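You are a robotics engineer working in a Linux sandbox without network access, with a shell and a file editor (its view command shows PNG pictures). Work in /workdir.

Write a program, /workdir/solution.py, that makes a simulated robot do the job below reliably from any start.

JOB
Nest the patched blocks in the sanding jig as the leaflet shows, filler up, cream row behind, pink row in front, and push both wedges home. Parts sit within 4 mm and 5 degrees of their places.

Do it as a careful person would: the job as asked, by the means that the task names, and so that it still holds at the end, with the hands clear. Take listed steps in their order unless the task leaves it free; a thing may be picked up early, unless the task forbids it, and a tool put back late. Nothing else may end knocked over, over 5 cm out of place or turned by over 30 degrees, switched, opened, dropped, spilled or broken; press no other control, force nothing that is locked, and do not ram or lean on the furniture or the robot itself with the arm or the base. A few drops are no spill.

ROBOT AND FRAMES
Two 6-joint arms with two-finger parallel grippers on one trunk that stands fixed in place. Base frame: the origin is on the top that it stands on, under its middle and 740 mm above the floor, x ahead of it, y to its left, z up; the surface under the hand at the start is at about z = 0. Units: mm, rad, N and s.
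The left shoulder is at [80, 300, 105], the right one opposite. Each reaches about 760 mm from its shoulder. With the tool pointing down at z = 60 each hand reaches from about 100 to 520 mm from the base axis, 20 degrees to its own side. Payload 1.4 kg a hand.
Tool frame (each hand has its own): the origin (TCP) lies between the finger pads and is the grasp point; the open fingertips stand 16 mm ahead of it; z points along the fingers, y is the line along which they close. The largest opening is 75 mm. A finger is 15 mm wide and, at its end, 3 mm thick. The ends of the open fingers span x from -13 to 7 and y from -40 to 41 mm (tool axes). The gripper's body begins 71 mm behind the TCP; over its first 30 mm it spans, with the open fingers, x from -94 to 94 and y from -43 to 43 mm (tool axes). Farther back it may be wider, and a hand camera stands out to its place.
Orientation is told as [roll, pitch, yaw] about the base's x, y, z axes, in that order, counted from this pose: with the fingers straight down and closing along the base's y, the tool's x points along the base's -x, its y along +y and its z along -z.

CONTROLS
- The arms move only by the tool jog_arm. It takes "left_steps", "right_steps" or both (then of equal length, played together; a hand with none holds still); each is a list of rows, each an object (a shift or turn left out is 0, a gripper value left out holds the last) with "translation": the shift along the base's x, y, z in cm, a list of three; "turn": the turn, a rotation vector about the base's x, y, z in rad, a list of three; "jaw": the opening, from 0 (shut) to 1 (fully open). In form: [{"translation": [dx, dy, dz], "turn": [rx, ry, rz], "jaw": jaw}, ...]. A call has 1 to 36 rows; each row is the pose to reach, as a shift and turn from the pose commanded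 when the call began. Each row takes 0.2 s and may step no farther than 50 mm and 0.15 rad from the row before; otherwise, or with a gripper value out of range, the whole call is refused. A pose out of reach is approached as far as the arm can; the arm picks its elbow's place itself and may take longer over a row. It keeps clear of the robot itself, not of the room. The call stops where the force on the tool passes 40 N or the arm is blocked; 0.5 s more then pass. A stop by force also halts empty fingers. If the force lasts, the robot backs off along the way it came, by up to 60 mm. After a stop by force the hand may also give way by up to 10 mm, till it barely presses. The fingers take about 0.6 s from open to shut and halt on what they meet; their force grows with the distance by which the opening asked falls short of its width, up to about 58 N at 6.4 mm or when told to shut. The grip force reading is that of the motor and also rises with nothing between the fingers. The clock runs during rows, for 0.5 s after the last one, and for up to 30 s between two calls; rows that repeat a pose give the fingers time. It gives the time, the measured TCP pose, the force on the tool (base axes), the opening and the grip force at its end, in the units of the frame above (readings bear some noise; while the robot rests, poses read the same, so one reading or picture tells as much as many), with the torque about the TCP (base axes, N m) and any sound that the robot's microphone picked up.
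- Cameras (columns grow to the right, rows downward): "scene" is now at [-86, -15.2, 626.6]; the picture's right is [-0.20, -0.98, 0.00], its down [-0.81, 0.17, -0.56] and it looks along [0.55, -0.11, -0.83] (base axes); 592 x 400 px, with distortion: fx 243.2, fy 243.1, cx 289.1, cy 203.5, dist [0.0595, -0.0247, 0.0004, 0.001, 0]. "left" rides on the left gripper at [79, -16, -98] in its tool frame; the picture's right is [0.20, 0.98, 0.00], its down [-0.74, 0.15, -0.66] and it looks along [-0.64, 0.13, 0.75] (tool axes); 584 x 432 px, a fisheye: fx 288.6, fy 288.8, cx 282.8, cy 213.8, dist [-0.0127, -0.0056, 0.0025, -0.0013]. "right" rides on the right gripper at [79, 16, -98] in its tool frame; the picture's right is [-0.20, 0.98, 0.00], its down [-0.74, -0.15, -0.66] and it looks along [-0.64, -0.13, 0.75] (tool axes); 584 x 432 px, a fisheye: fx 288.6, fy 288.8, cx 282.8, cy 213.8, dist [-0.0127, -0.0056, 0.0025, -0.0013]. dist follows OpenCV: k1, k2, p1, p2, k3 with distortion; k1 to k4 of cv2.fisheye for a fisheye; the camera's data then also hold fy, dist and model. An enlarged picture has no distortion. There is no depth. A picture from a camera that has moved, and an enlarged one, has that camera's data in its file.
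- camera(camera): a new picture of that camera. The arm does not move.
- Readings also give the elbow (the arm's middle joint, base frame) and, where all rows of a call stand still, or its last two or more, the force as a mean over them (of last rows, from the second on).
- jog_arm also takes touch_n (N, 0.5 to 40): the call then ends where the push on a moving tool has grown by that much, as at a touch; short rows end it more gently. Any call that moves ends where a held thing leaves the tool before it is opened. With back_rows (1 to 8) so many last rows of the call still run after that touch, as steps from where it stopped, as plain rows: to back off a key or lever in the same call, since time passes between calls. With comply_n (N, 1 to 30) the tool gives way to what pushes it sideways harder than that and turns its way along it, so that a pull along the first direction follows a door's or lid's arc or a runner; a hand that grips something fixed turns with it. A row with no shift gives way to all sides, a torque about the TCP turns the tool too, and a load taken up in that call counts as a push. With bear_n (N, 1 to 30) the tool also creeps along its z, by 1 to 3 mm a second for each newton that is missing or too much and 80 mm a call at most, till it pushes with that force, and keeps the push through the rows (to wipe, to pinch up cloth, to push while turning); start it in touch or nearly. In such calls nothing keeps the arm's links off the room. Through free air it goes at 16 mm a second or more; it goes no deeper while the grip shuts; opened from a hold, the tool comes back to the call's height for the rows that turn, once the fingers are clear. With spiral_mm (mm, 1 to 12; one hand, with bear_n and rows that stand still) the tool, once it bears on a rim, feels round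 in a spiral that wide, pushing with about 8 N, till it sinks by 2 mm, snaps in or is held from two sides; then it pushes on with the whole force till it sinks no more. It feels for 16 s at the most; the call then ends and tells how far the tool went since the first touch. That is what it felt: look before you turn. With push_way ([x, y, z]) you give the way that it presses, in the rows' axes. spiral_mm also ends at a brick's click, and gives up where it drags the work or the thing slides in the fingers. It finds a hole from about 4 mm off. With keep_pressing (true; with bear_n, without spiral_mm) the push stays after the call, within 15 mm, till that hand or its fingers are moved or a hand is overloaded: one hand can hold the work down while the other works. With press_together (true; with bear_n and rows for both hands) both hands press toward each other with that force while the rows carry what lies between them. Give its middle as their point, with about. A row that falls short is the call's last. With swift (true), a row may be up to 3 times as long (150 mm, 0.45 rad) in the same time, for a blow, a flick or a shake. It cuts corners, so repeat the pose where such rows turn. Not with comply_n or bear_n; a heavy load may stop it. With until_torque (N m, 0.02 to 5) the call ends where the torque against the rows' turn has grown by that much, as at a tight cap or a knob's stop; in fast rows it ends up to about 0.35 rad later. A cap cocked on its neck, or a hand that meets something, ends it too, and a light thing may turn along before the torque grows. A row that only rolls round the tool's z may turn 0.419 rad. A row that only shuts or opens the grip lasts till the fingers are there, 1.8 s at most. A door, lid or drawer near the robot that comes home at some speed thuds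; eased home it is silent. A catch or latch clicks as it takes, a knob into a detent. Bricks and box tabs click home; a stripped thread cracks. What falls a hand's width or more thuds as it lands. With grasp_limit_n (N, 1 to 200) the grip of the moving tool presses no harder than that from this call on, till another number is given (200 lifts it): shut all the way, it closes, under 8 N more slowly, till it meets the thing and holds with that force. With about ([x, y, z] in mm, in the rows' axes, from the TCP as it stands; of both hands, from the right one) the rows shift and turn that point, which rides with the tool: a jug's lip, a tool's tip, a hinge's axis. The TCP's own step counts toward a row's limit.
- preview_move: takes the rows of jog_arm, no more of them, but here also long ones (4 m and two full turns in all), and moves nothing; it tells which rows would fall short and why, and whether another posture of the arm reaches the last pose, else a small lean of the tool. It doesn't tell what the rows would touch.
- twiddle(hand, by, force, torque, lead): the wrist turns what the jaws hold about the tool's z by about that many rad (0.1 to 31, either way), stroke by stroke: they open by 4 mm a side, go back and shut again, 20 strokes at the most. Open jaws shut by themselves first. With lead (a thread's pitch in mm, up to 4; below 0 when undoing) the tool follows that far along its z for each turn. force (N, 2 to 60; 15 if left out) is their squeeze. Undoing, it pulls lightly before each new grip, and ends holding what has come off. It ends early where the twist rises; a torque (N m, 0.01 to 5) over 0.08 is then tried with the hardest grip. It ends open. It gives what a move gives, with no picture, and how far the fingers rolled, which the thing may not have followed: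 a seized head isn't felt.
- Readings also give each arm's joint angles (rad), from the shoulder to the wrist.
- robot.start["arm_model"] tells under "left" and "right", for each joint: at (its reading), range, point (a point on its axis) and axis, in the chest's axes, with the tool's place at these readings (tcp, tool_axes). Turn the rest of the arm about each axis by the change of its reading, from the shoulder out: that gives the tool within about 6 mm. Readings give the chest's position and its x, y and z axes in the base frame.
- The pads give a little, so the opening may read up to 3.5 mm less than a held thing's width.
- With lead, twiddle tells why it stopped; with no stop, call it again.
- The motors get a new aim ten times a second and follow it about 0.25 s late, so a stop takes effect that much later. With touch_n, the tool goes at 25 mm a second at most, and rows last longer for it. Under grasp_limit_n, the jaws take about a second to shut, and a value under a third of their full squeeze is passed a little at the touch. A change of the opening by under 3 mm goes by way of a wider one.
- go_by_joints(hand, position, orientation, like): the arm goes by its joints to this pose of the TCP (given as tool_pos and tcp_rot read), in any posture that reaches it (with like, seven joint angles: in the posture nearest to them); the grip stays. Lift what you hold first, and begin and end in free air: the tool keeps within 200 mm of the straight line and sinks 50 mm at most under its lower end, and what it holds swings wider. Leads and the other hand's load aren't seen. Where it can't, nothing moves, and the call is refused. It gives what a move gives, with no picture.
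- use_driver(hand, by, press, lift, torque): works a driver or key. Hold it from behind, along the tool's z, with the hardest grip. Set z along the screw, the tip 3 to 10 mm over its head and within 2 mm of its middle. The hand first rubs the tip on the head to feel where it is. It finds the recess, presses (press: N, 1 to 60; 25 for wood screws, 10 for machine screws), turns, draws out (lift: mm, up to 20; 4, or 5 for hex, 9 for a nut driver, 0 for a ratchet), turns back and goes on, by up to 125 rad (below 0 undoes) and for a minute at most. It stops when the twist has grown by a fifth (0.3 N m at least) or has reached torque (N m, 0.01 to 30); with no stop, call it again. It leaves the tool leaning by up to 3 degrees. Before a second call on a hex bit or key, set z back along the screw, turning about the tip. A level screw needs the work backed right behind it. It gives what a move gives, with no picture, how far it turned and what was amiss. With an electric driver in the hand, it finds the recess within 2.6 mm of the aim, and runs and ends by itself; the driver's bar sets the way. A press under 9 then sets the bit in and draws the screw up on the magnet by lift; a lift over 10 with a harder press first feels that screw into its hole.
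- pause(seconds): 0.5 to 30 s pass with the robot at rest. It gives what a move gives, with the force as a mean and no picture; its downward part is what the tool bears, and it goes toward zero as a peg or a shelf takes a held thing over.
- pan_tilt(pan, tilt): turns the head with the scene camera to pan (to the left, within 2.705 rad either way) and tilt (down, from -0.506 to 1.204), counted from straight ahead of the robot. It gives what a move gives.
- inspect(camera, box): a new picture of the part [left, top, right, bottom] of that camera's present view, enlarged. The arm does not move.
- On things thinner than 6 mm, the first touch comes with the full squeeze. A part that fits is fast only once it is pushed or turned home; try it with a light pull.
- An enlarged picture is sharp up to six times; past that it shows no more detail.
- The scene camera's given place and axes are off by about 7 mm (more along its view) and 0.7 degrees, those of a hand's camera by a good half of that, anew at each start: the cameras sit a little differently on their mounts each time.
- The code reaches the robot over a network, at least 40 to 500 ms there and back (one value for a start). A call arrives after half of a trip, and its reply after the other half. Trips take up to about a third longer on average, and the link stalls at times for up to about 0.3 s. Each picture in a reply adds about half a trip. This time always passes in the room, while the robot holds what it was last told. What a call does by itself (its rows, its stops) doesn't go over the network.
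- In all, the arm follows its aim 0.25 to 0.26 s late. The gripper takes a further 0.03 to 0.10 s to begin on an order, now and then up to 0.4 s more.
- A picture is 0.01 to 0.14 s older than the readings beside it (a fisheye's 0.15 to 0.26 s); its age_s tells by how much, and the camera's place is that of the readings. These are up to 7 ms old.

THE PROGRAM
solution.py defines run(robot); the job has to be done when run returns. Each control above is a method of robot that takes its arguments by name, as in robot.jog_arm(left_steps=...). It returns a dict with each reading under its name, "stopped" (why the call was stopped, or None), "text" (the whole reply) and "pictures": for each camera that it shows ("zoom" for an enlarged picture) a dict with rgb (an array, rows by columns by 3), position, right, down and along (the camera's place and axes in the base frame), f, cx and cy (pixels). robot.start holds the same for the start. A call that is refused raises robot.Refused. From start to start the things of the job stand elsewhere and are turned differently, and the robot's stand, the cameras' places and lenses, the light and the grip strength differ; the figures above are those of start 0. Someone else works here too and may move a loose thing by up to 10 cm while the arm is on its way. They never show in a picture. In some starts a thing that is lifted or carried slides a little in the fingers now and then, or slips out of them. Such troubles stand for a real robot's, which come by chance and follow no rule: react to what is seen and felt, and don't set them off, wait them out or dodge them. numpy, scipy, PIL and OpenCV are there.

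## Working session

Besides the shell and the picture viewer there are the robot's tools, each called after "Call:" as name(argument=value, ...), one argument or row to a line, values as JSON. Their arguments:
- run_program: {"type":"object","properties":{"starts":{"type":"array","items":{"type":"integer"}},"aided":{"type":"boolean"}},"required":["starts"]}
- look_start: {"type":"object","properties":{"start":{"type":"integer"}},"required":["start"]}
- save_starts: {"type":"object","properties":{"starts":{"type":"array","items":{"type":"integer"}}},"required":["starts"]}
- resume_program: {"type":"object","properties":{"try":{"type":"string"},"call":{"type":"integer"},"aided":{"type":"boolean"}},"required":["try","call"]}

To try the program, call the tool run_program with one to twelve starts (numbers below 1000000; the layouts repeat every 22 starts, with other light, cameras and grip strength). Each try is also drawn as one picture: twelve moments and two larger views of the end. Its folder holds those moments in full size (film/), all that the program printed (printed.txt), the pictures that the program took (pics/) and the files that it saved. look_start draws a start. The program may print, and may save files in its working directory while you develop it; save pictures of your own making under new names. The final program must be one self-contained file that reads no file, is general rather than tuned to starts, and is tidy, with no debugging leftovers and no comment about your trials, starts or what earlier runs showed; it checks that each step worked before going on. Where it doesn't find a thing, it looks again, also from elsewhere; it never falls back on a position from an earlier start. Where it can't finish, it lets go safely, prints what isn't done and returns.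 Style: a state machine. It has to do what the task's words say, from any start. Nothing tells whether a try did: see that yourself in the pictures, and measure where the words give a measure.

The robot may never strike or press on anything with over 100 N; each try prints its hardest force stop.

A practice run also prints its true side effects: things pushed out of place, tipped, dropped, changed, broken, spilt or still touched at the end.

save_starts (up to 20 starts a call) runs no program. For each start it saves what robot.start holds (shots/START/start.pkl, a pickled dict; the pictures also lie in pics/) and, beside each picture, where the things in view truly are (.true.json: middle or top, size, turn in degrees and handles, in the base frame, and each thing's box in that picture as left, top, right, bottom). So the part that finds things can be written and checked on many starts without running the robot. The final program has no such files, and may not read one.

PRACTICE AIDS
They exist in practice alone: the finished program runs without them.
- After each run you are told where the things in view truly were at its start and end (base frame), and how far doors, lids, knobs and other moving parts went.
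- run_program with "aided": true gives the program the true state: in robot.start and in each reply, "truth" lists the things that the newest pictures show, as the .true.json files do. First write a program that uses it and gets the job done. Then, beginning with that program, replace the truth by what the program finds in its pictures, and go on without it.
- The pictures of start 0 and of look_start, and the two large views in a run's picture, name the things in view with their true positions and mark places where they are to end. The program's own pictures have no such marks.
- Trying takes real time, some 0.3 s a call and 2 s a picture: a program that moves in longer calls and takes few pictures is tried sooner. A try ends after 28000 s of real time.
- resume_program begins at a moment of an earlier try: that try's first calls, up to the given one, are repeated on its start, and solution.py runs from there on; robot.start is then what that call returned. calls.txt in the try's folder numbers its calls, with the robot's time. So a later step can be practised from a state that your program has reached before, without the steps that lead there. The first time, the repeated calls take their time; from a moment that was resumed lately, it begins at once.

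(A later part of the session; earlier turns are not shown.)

```bash
cd /workdir && cat src/e_arm.py src/f_scene.py src/z_collect.py
```

```text
from d_find import *


# ---------------------------------------------------------------- the arms

class Trouble(Exception):
    """A step did not come out as planned."""


PARKED = np.array([-1.2, -0.3, 1.9, 1.2, np.pi / 2, 0.0])
ROW_MM, ROW_RAD, ROWS = 45.0, 0.13, 36

# What makes the true tool pose differ from the read one, as means and spreads: joint offsets,
# give under the hand's weight, the base against the scene, the tool against the wrist.
ERROR_MEAN = np.r_[np.zeros(6), -0.004, -0.001, -0.009, -0.02, np.zeros(12)]
ERROR_SPREAD = np.r_[0.01, 0.01, 0.008, 0.02, 0.035, 0.03, 0.002, 0.003, 0.004, 0.004,
                     9, 9, 2, 0.3 * DEG, DEG, DEG, 1, 1, 2, 0.3 * DEG, 0.3 * DEG, DEG]
PLAY = spread(0.9, 0.6, 0.2, 0.2)


def error_slopes(side, reading):
    """How each of those errors nudges the tool."""
    q = joints_for(side, reading)
    frames = arm_frames(side, np.where(np.isnan(q), [0, 1.2, CRANK, 0.5, np.pi / 2, 0], q))
    point, axes = reading[:3, 3], reading[:3, :3]
    hinges = [frame[:3, k] * sign for frame, k, sign in zip(frames, (2, 1, 1, 1, 0, 2), (-side, 1, 1, 1, side, side))]
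    joints = np.array([np.r_[np.cross(hinge, point - frame[:3, 3]), hinge] for hinge, frame in zip(hinges, frames)]).T
    load = (lever(axes @ [-25, 0, -95]) @ joints)[2, 1:5] / [300, 300, 100, 100]
    return np.hstack([joints, joints[:, 1:5] * load, lever(point - arm_base(side)), np.kron(np.eye(2), axes)])


class Rig:
    """The robot's calls; every reply brings both arms up to date."""

    def __init__(self, robot):
        self.robot = robot
        self.arms = [Arm(self, name, robot.start) for name in SIDES]

    def call(self, control, **arguments):
        reply = getattr(self.robot, control)(**arguments)
        if "left_tool_pos" in reply:
            for arm in self.arms:
                arm.note(reply)
        return reply

    def view(self, camera, box=None):
        if box is None:
            return View(self.call("camera", camera=camera)["pictures"][camera])
        return View(self.call("inspect", camera=camera, box=[int(edge) for edge in box])["pictures"]["zoom"])

    def other(self, arm):
        return self.arms[arm is self.arms[0]]

    def bodies(self):
        return [thing for arm in self.arms for thing in arm.body()]


class Arm:
    """One arm. Its poses are true ones, as far as its camera has shown how its readings err."""

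    def __init__(self, rig, name, start):
        self.rig, self.name, self.side = rig, name, SIDES[name]
        self.note(start)
        self.aim = self.reading
        self.told_mount = self.mount = None
        self.errors, self.doubt = ERROR_MEAN.copy(), np.diag(ERROR_SPREAD ** 2)
        self.local_error = np.zeros(6)
        self.held = None

    def note(self, reply):
        self.reading = shift(*reply[self.name + "_tool_pos"])
        self.reading[:3, :3] = Rotation.from_euler("xyz", reply[self.name + "_tcp_rot"]).as_matrix() @ DOWN[:3, :3]
        self.opening = reply[self.name + "_opening"]
        self.force = np.array(reply.get(self.name + "_mean force", reply[self.name + "_wrist_force"]), float)

    def error_at(self, reading):
        return error_slopes(self.side, reading) @ self.errors + self.local_error

    @property
    def tool(self):
        return nudged(self.reading, self.error_at(self.reading))

    @property
    def aimed_tool(self):
        return nudged(self.aim, self.error_at(self.aim))

    def reading_for(self, tool):
        reading = tool
        for _ in range(2):
            reading = nudged(tool, -self.error_at(reading))
        return reading

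    def reaches(self, tool, room=0.02):
        return room_in_joints(self.side, self.reading_for(tool)) > room

    def body(self):
        return hand_of(self.tool, self.opening) + links_of(self.side, joints_for(self.side, self.reading))

    # ------------------------------------------------------------ moving

    def rows_along(self, path, pace):
        """Readings one row apart along the path, setting off and arriving gently."""
        poses = [self.aim] + [self.reading_for(tool) for tool in path]
        steps = [step_between(a, b) for a, b in zip(poses, poses[1:])]
        lengths = [max(np.linalg.norm(s[:3]) / ROW_MM, np.linalg.norm(s[3:]) / ROW_RAD) / pace + 1e-6 for s in steps]
        marks = np.r_[0, np.cumsum(lengths)]
        count = int(marks[-1] + 1.5) + (2 if marks[-1] > 1 else 0)
        speeds = np.minimum(1, np.minimum(np.arange(count) + 1, np.arange(count, 0, -1) - 0.3) / 2.5)
        rows = []
        for mark in np.cumsum(speeds) / speeds.sum() * marks[-1]:
            k = min(np.searchsorted(marks, mark) - 1, len(steps) - 1)
            rows.append(nudged(poses[k], steps[k] * (mark - marks[k]) / lengths[k]))
        return rows

    def send(self, rows, opening=None, **options):
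        """Plays rows of readings. Returns why the arm was stopped, if it was."""
        while rows:
            now, rows = rows[:ROWS], rows[ROWS:]
            steps = [step_between(self.aim, row) for row in now]
            jaw = {} if opening is None else {"jaw": float(np.clip(opening / WIDEST, 0, 1))}
            steps = [{"translation": (step[:3] / 10).tolist(), "turn": step[3:].tolist(), **jaw} for step in steps]
            stopped = self.rig.call("jog_arm", **{self.name + "_steps": steps}, **options)["stopped"]
            trace("send", self.name, len(now), opening, options, stopped, step_between(now[-1], self.reading) * U, self.force, self.opening)  #dev
            self.aim = self.reading if stopped else now[-1]
            if stopped:
                return stopped
        return None

    def move(self, path, opening=None, pace=1.0, rest=1, **options):
        """Moves through the tool poses of a path. Returns why the arm was stopped, if it was."""
        rows = self.rows_along(path, pace)
        return self.send(rows + rows[-1:] * rest, opening, **options)

    def go(self, path, opening=None, pace=1.0, **options):
        """A move that should meet nothing."""
        stopped = self.move(path, opening, pace, **options)
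        if stopped:
            raise Trouble(f"the {self.name} arm was stopped: {stopped}")
        if apart(self.aim, self.reading)[0] > 12:
            self.aim = self.reading
            raise Trouble(f"the {self.name} arm fell short")

    def set_jaw(self, opening, **options):
        return self.send([self.aim] * 3, opening, **options)

    # ------------------------------------------------------------ the hand's camera

    def find_mount(self):
        """Finds how the camera really sits from where it shows the fingers. Ends with them open."""
        views, fingers = [], []
        for opening in (30, WIDEST):
            self.set_jaw(opening)
            views.append(self.rig.view(self.name))
            fingers.append(fingers_of(np.eye(4), self.opening))
        views[0].pose = self.told_mount = inverse(self.reading) @ views[-1].told
        trials = np.pad(lattice(*[np.arange(-12, 12.1, 1.5)] * 3), ((0, 0), (0, 3)))
        fits = []
        for step in best_steps(views[0], fingers[0], [], np.zeros(3), trials, 3, outline_only=True):
            views[0].pose = nudged(self.told_mount, -step)
            fit_camera(views, fingers, [], spread(4, 4, 0.3, 0.3), prior=self.told_mount, outline_only=True)
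            shares = [agreement([view], own, outline_only=True)[0] for view, own in zip(views, fingers)]
            fits.append((np.mean(shares), views[0].pose))
        share, self.mount = max(fits, key=lambda fit: fit[0])
        trace("mount", self.name, share, self.told_mount[:3, 3], step_between(self.told_mount, self.mount) * U)  #dev
        return share > 0.5

    def snap(self):
        """A picture from the hand's camera, posed in the tool's frame, without the hand itself."""
        view = self.rig.view(self.name)
        trace("snap", step_between(self.reading, view.told @ inverse(self.told_mount)) * U)  #dev
        view.pose = self.mount
        view.mask_out(hand_of(np.eye(4), self.opening)[:3], 4)
        return view

    def locate(self, view, things, others):
        """Poses the hand's view among the things, and learns from it. Returns whether they fit."""
        slopes = error_slopes(self.side, self.reading)
        tool = nudged(self.reading, slopes @ self.errors)
        prior = tool @ self.mount
        to_camera = lever(prior[:3, 3] - tool[:3, 3])
        expected = slopes @ self.doubt @ slopes.T + PLAY
        covariance = to_camera @ expected @ to_camera.T
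        view.pose = prior
        fits = []
        for step in best_steps(view, things, others, prior[:3, 3], draws(3 * covariance, 4000), 3, blur=2):
            view.pose = nudged(prior, -step)
            left = fit_camera([view], [things], others, 2 * covariance, (8, 5, 3, 2, 2), prior)
            fits.append((*agreement([view], things, others), view.pose, left))
            if fits[-1][0] > 0.7:
                break
        share, shown, view.pose, left = max(fits, key=lambda fit: fit[0])
        found = step_between(tool, view.pose @ inverse(self.mount))
        trace("locate", self.name, share, shown, found * U, np.sqrt(np.diag(expected)) * U, np.sqrt(np.diag(left)) * U)  #dev
        if share < 0.4 or shown < 25:
            view.pose = self.tool @ self.mount
            return False
        to_tool = np.linalg.inv(to_camera)
        gain = self.doubt @ slopes.T @ np.linalg.inv(expected)
        self.errors += gain @ found
        self.doubt -= gain @ (expected - to_tool @ left @ to_tool.T / 2) @ gain.T
        self.local_error = found - slopes @ gain @ found
        return True
from e_arm import *


# ---------------------------------------------------------------- what lies where

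class Scene:
    """The jig, the leaflet and the parts, as last seen."""

    def __init__(self, rig):
        self.rig = rig
        self.jig = self.leaflet = None
        self.parts = []
        self.camera_error = np.eye(4)

    def things(self, but=None):
        return [thing for thing in [self.jig, self.leaflet] + self.parts if thing and thing is not but]

    def fixtures(self):
        return [thing for thing in (self.jig, self.leaflet) if thing]

    def bench(self):
        return Area(self.jig.pose, (-520, 230), (-600, 600))

    def missing(self, shape):
        kinds = [kind for kind in COUNTS if SHAPES[kind] is shape]
        return sum(COUNTS[kind] for kind in kinds) - sum(part.shape is shape for part in self.parts)

    # ------------------------------------------------------------ the head's camera

    def head_view(self, box=None):
        view = self.rig.view("scene", box)
        view.pose = view.told @ self.camera_error
        view.mask_out(self.rig.bodies(), 1)
        return view

    def close_up(self, whole, points):
        """An enlarged picture of the part of the whole view that holds the points."""
        pixels = whole.project(points)
        size = np.array(whole.rgb.shape[1::-1])
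        half = size * np.clip((np.ptp(pixels, axis=0) / size).max() * 1.06, 1 / 6, 1) / 2
        middle = np.clip((pixels.min(0) + pixels.max(0)) / 2, half, size - half)
        return self.head_view([*(middle - half), *(middle + half)])

    def tiles(self, whole):
        """Enlarged pictures that cover the bench."""
        pixels = whole.project(self.bench().grid(20, 20)).reshape(-1, 2)
        pixels = pixels[whole.usable(pixels)]
        size = np.array(whole.rgb.shape[1::-1]) / 2.8
        low, high = pixels.min(0), pixels.max(0)
        counts = np.ceil((high - low - 6) / (size - 6)).astype(int)
        corners = lattice(*[np.linspace(a, max(a, b - s), n) for a, b, s, n in zip(low, high, size, counts)])
        views = []
        for corner in corners:
            inside = ((pixels >= corner) & (pixels <= corner + size)).all(1)
            if inside.sum() > 15:
                views.append(self.head_view([*corner, *np.minimum(corner + size, whole.rgb.shape[1::-1])]))
                pixels = pixels[~inside]
        return views

    def find_jig(self, whole):
        """Finds the jig, and from its known size how the head's camera really sits."""
        note_table_tone(whole, Area(np.eye(4), (0, 550), (-450, 450)), [])
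        for pose in candidates([whole], JIG, Area(np.eye(4), (50, 800), (-650, 650)), 0, 3, pitch=4.0):
            jig = Thing("jig", JIG, pose)
            fit_thing([whole], jig, [], spread(5, 0.001, 0.001, 2), (3, 2, 2))
            view = self.close_up(whole, apply(jig.pose, JIG.corners))
            fit_camera([view], [[jig]], [], spread(8, 10, 1, 1), (10, 8, 6, 4, 3, 2, 2), view.told)
            share = agreement([view], [jig])[0]
            trace("jig", xyw(jig.pose), share, step_between(view.told, view.pose) * U)  #dev
            if share > 0.55:
                self.jig, self.camera_error = jig, inverse(view.told) @ view.pose
                whole.pose = whole.told @ self.camera_error
                return True
        return False

    def find_leaflet(self, whole):
        fits = []
        for y in (-140, -70, 0, 70, 140):
            leaflet = Thing("leaflet", LEAFLET, self.jig.pose @ shift(130, y))
            trials = lattice(np.arange(-60, 61, 5), np.arange(-50, 51, 5), [0], [0], [0], np.arange(-14, 15) * DEG)
            trials[:, :2] = trials[:, :2] @ self.jig.pose[:2, :2].T
            leaflet.pose = nudged(leaflet.pose, best_steps(whole, [leaflet], [], leaflet.pose[:3, 3], trials, blur=1)[0])
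            fit_thing([whole], leaflet, [], spread(10, 0.001, 0.001, 3), (5, 4, 3, 2, 2))
            fits.append((agreement([whole], [leaflet])[0], leaflet))
        share, leaflet = max(fits, key=lambda fit: fit[0])
        trace("leaflet", xyw(inverse(self.jig.pose) @ leaflet.pose), [round(f[0], 2) for f in fits])  #dev
        if share > 0.5:
            self.leaflet = leaflet

    # ------------------------------------------------------------ the parts

    def kind_of(self, views, thing):
        """The thing's kind by the tone of its top, if that shows and suits its shape."""
        tones = top_tones(views, thing, self.things(but=thing))
        if len(tones) < 6 or likeness(tones, thing.shape).mean() < 0.4:
            return None
        red, yellow, _ = np.median(tones, axis=0)
        trace("tone", np.median(tones, axis=0))  #dev
        return {BAR: "bar", WEDGE: "wedge", BLOCK: "pink" if red > 0 else "cream"}[thing.shape]

    def overlaps(self, thing):
        points = apply(thing.pose, np.vstack([thing.shape.rim[::3], [0, 0, 10]]))
        return clearance(points, self.things(but=thing), 1) < -3

    def find_parts(self, views, area, floor=0.0):
        """Looks in the views for the parts that are missing."""
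        for shape in (BAR, WEDGE, BLOCK):
            if not self.missing(shape):
                continue
            found = []
            for pose in candidates(views, shape, area, floor, COUNTS["pink"] * 2 * (shape is BLOCK) + 6):
                part = Thing(None, shape, pose)
                own = in_sight(views, part)
                if own and not self.overlaps(part):
                    fit_thing(own, part, self.things(), LYING, (4, 3, 2, 2))
                    found.append((*agreement(own, [part], self.things()), part, own))
            for share, shown, part, own in sorted(found, key=lambda fit: -fit[0]):
                if share > 0.6 and shown > 30 and self.missing(shape) and not self.overlaps(part):
                    part.kind = self.kind_of(own, part)
                    if part.kind:
                        self.parts.append(part)
                if not self.overlaps(part) or part.kind: trace("part", part.kind, xyw(part.pose), share, shown)  #dev
from f_scene import *
def run(robot):
    rig=Rig(robot);scene=Scene(rig)
    for arm in rig.arms:
        arm.find_mount()
        q0=joints_for(arm.side,arm.reading)
        arm.go([tool_at(arm.side,q0+(PARKED-q0)*k/10) for k in range(1,11)])
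    whole=scene.head_view()
    if scene.find_jig(whole):
        scene.find_leaflet(whole)
        scene.tiles(whole)
```

```bash
cd /workdir && cat dv.py t_sv.py mont.py; ls lay shots/0 shots/0/pics runs/008_start0 runs/008_start0/*; cat runs/008_start0/trace.txt | head -30
```

```text
"""dev helpers"""
import sys,os,json,glob,pickle,time
os.environ['OMP_NUM_THREADS']=os.environ['OPENBLAS_NUM_THREADS']='1'
sys.path.insert(0,'/workdir/src')
from PIL import Image
import builtins,devhead
for _n in('trace','U','xyw'):setattr(builtins,_n,getattr(devhead,_n))
devhead._ECHO.append(print)
import importlib
globals().update({k:v for k,v in vars(importlib.import_module(sorted(os.path.basename(f)[:-3] for f in glob.glob('/workdir/src/[a-y]_*.py'))[-1])).items() if k[0]!='_'})
np.set_printoptions(precision=2,suppress=True,linewidth=200)
U=np.array([1,1,1,57.3,57.3,57.3])
def pic(f):
    d=json.load(open(f[:-4]+'.json'));d['rgb']=np.array(Image.open(f).convert('RGB'));return d
def draw(v,T,others=(),k=1,gamma=0.8):
    im=(255*(v.rgb/255.)**gamma).astype('u1');im[v.masked>0]=im[v.masked>0]//4*3+np.array([0,0,50],'u1')
    im=cv2.resize(im,None,fx=k,fy=k,interpolation=cv2.INTER_CUBIC)
    if T:
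        for u in v.project(v.edges(T,others)[0]):
            x,y=np.rint((u+.5)*k-.5).astype(int);im[y,x]=(0,255,0)
    return im
def mont(ims,cols,out='v/a.png',scale=1):
    h=max(i.shape[0] for i in ims);w=max(i.shape[1] for i in ims);R=np.zeros((h*((len(ims)-1)//cols+1),w*cols,3),'u1')
    for k,i in enumerate(ims):R[k//cols*h:k//cols*h+i.shape[0],k%cols*w:k%cols*w+i.shape[1]]=i
    if scale!=1:R=cv2.resize(R,None,fx=scale,fy=scale,interpolation=cv2.INTER_AREA)
    Image.fromarray(R).save(out)
def read_tool(r,h):
    T=shift(*r[h+'_tool_pos']);T[:3,:3]=Rotation.from_euler('xyz',r[h+'_tcp_rot']).as_matrix();return T@DOWN
def robot_things(r):
    T=[]
    for h,s in SIDES.items():
        t=read_tool(r,h);T+=hand_of(t,r[h+'_opening'])+links_of(s,joints_for(s,t))
    return T
def xyw(p): return np.array([p[0,3],p[1,3],yaw_of(p)/DEG])
class End(BaseException): pass
def load_log(run):
    L=pickle.load(open(run+'/log.pkl','rb'));fs=sorted(glob.glob(run+'/pics/*.png'),key=lambda f:int(os.path.basename(f).split('_')[0]))
    k=3
    for i,l in enumerate(L):
        for c,p in l[2]['pictures'].items():
            if i==0: p['file']=f'{run}/pics/000_{c}.png'
            else: p['file']=fs[k] if k<len(fs) else None;k+=1
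    return L
def with_rgb(r):
    r=dict(r);r['pictures']={c:dict(p,rgb=np.array(Image.open(p['file']).convert('RGB'))) for c,p in r['pictures'].items() if p['file'] and os.path.exists(p['file'])};return r
class Replay:
    class Refused(Exception): pass
    def __init__(s,run,stop=10**9):
        s.L=load_log(run);s.k=0;s.start=with_rgb(s.L[0][2]);s.stop=stop;devhead._LOG[:]=[0]
    def __getattr__(s,name):
        def call(**k):
            if s.k+1>=len(s.L) or s.k+1>s.stop: raise End()
            if s.L[s.k+1][0]!=name: print('DIVERGED at',s.k+1,name,s.L[s.k+1][0]);raise End()
            s.k+=1;devhead._LOG.append(0);r=s.L[s.k][2]
            if 'refused' in r: raise s.Refused(r['refused'])
            return with_rgb(r)
        return call
def truth_of(L):
    d={}
    for l in L:
        for t in l[2].get('truth') or []: d[tuple(t['centre'])]=t
    return [t for t in d.values() if t['name']!='leaflet']
def kind_of(t): return [k for k in SHAPES if k in t['name']][0]
from dv import *
devhead._ECHO.clear();ims=[];TN={}
for run in sys.argv[1:]:
    R=Replay(run);rig=Rig(R);scene=Scene(rig);t0=time.time();devhead._TRACE.clear()
    for arm in rig.arms:
        arm.find_mount();q0=joints_for(arm.side,arm.reading)
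        arm.go([tool_at(arm.side,q0+(PARKED-q0)*k/10) for k in range(1,11)])
    whole=scene.head_view();scene.find_jig(whole);scene.find_leaflet(whole);V=scene.tiles(whole)
    for v in V: note_table_tone(v,scene.bench(),scene.things())
    t1=time.time();scene.find_parts(V,scene.bench())
    T=truth_of(R.L);E=[];P=[]
    for t in T:
        p=min(scene.parts,key=lambda p:np.linalg.norm(p.pose[:2,3]-t['centre'][:2]));e=xyw(p.pose)-[*t['centre'][:2],t['yaw']];e[2]=(e[2]+90)%180-90 if p.kind=='bar' else (e[2]+180)%360-180
        if abs(e).max()>20 or p.kind!=kind_of(t): print('  MISS',t['name'],t['centre'],p.kind,e)
        else:
            E.append(e);P.append(t['centre'][:2]);TN.setdefault(p.kind,[]).append(np.median(top_tones(in_sight(V,p),p,scene.things(p)),0))
    E=np.array(E);P=np.array(P);A=np.zeros((len(E),2,3));A[:,0,0]=A[:,1,1]=1;A[:,0,2]=-P[:,1];A[:,1,2]=P[:,0];A=A.reshape(-1,3);x=np.linalg.lstsq(A,E[:,:2].ravel(),rcond=None)[0];r=(E[:,:2].ravel()-A@x).reshape(-1,2)
    sh=[(l.split()[2],l.split()[-2]) for l in devhead._TRACE if ' part ' in l]
    print(run,len(V),len(scene.parts),'mean',E.mean(0),'rigid res',r.std(0),abs(r).max().round(1),E[:,2].std().round(1),'min ok',min(s for k,s in sh if k!='None'),'max rej',max([s for k,s in sh if k=='None'],default=0),'t',round(t1-t0,1),round(time.time()-t1,1))
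    ims.append(draw(whole,scene.things()))
    pickle.dump(dict(jig=scene.jig.pose,leaflet=scene.leaflet.pose,parts=[(kind_of(t),planar(*t['centre'][:2],t['yaw']*DEG)) for t in T]),open('lay/%s.pkl'%run.split('start')[1],'wb'))
for k,v in TN.items(): print(k,np.min(v,0),np.mean(v,0),np.max(v,0))
mont(ims[-6:],3)
import sys
from PIL import Image
def mont(files,out,cols=2,scale=1):
    ims=[Image.open(f).convert('RGB') for f in files]
    w=max(i.width for i in ims);h=max(i.height for i in ims)
    rows=(len(ims)+cols-1)//cols
    M=Image.new('RGB',(w*cols,h*rows))
    for k,i in enumerate(ims): M.paste(i,((k%cols)*w,(k//cols)*h))
    if scale!=1: M=M.resize((int(M.width*scale),int(M.height*scale)),Image.LANCZOS)
    M.save(out)
if __name__=='__main__':
    mont(sys.argv[4:],sys.argv[1],int(sys.argv[2]),float(sys.argv[3]))
runs/008_start0/calls.txt
runs/008_start0/film.png
runs/008_start0/log.pkl
runs/008_start0/printed.txt
runs/008_start0/solution.py
runs/008_start0/trace.txt

lay:
0.pkl
10.pkl
11.pkl
15.pkl
16.pkl
19.pkl
2.pkl
3.pkl
4.pkl
5.pkl
7.pkl
8.pkl
9.pkl

runs/008_start0:
calls.txt
film
film.png
log.pkl
pics
printed.txt
solution.py
trace.txt

runs/008_start0/film:
00_0s.png
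01_0s.png
02_9s.png
03_9s.png
04_17s.png
05_17s.png
06_17s.png
07_17s.png
08_23s.png
09_23s.png
10_25s.png
11_25s.png

runs/008_start0/pics:
000_left.json
000_left.png
000_right.json
000_right.png
000_scene.json
000_scene.png
002_left.json
002_left.png
004_left.json
004_left.png
008_right.json
008_right.png
010_right.json
010_right.png
013_scene.json
013_scene.png
014_zoom.json
014_zoom.png
015_zoom.json
015_zoom.png
016_zoom.json
016_zoom.png
017_zoom.json
017_zoom.png
018_zoom.json
018_zoom.png
020_zoom.json
020_zoom.png
021_zoom.json
021_zoom.png
022_zoom.json
022_zoom.png
023_zoom.json
023_zoom.png

shots/0:
pics
start.pkl

shots/0/pics:
000_left.json
000_left.png
000_left.true.json
000_right.json
000_right.png
000_right.true.json
000_scene.json
000_scene.png
000_scene.true.json
[1] send left 3 30 {} None [ 0.1  -0.5   0.    0.   -0.11 -0.06] [-0.09 -0.22  0.03] 30.10
[3] send left 3 75.00 {} None [0.1 0.  0.  0.  0.  0. ] [-0.09  0.09 -0.08] 74.40
[4] mount left 1.00 [ 78.56 -16.15 -97.68] [-2.09 -1.87 -0.52 -0.14 -0.14 -0.05]
[5] send left 14 None {} None [ 0.16 -1.42  0.24 -0.28  0.23  0.1 ] [0.9 0.9 1.5] 74.40
[6] send right 3 30 {} None [-0.1  0.   0.   0.   0.   0. ] [-0.11  0.07  0.  ] 30.30
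[8] send right 3 75.00 {} None [-0.1  0.   0.   0.   0.   0. ] [-0.07  0.09  0.13] 74.50
[9] mount right 0.98 [ 78.38  15.3  -96.95] [-1.47  0.72  1.11 -0.3  -0.08  0.14]
[10] send right 14 None {} None [-0.64  0.92 -0.56  0.18  0.18 -0.21] [ 0.8 -1.4  0.6] 74.50
[12] jig [476.36 -39.04  -0.59] 1.00 [-6.02  7.51  4.96 -0.36 -0.17 -0.38]
[12] leaflet [155.73 -64.65  -1.94] [np.float64(0.82), np.float64(0.87), np.float64(0.79), np.float64(0.57), np.float64(0.46)]
```

View /workdir/start0/pics/000_scene.png

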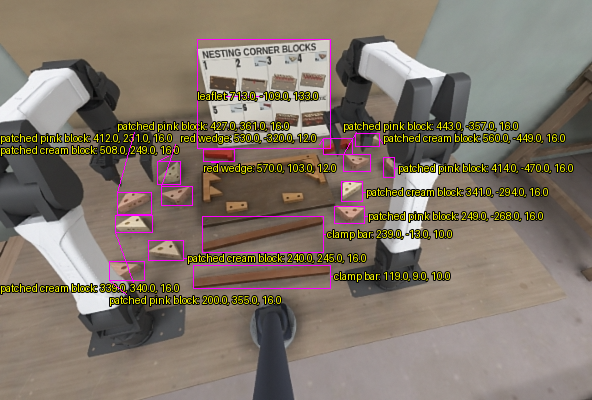

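```bash
cd /workdir && ls runs/00[2-6]*/pics | head -70; ls v pics | head -60
```

```text
runs/002_start0/pics:
000_left.json
000_left.png
000_right.json
000_right.png
000_scene.json
000_scene.png
001_zoom.json
001_zoom.png
002_zoom.json
002_zoom.png
003_zoom.json
003_zoom.png
004_zoom.json
004_zoom.png
005_zoom.json
005_zoom.png
006_zoom.json
006_zoom.png
007_zoom.json
007_zoom.png
008_zoom.json
008_zoom.png

runs/003_start15/pics:
000_left.json
000_left.png
000_right.json
000_right.png
000_scene.json
000_scene.png

runs/004_start0/pics:
000_left.json
000_left.png
000_right.json
000_right.png
000_scene.json
000_scene.png
002_right.json
002_right.png
004_right.json
004_right.png
005_zoom.json
005_zoom.png
007_zoom.json
007_zoom.png
008_zoom.json
008_zoom.png
010_right.json
010_right.png
011_zoom.json
011_zoom.png
012_zoom.json
012_zoom.png
013_zoom.json
013_zoom.png
016_right.json
016_right.png
017_zoom.json
017_zoom.png
018_zoom.json
018_zoom.png
019_zoom.json
019_zoom.png
022_right.json
022_right.png
023_zoom.json
023_zoom.png
024_zoom.json
pics:

v:
a.png
b.png
```

```bash
cd /workdir && python3 mont.py v/a.png 3 0.9 runs/002_start0/pics/00[1-6]_zoom.png
```

```text
(no output)
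```

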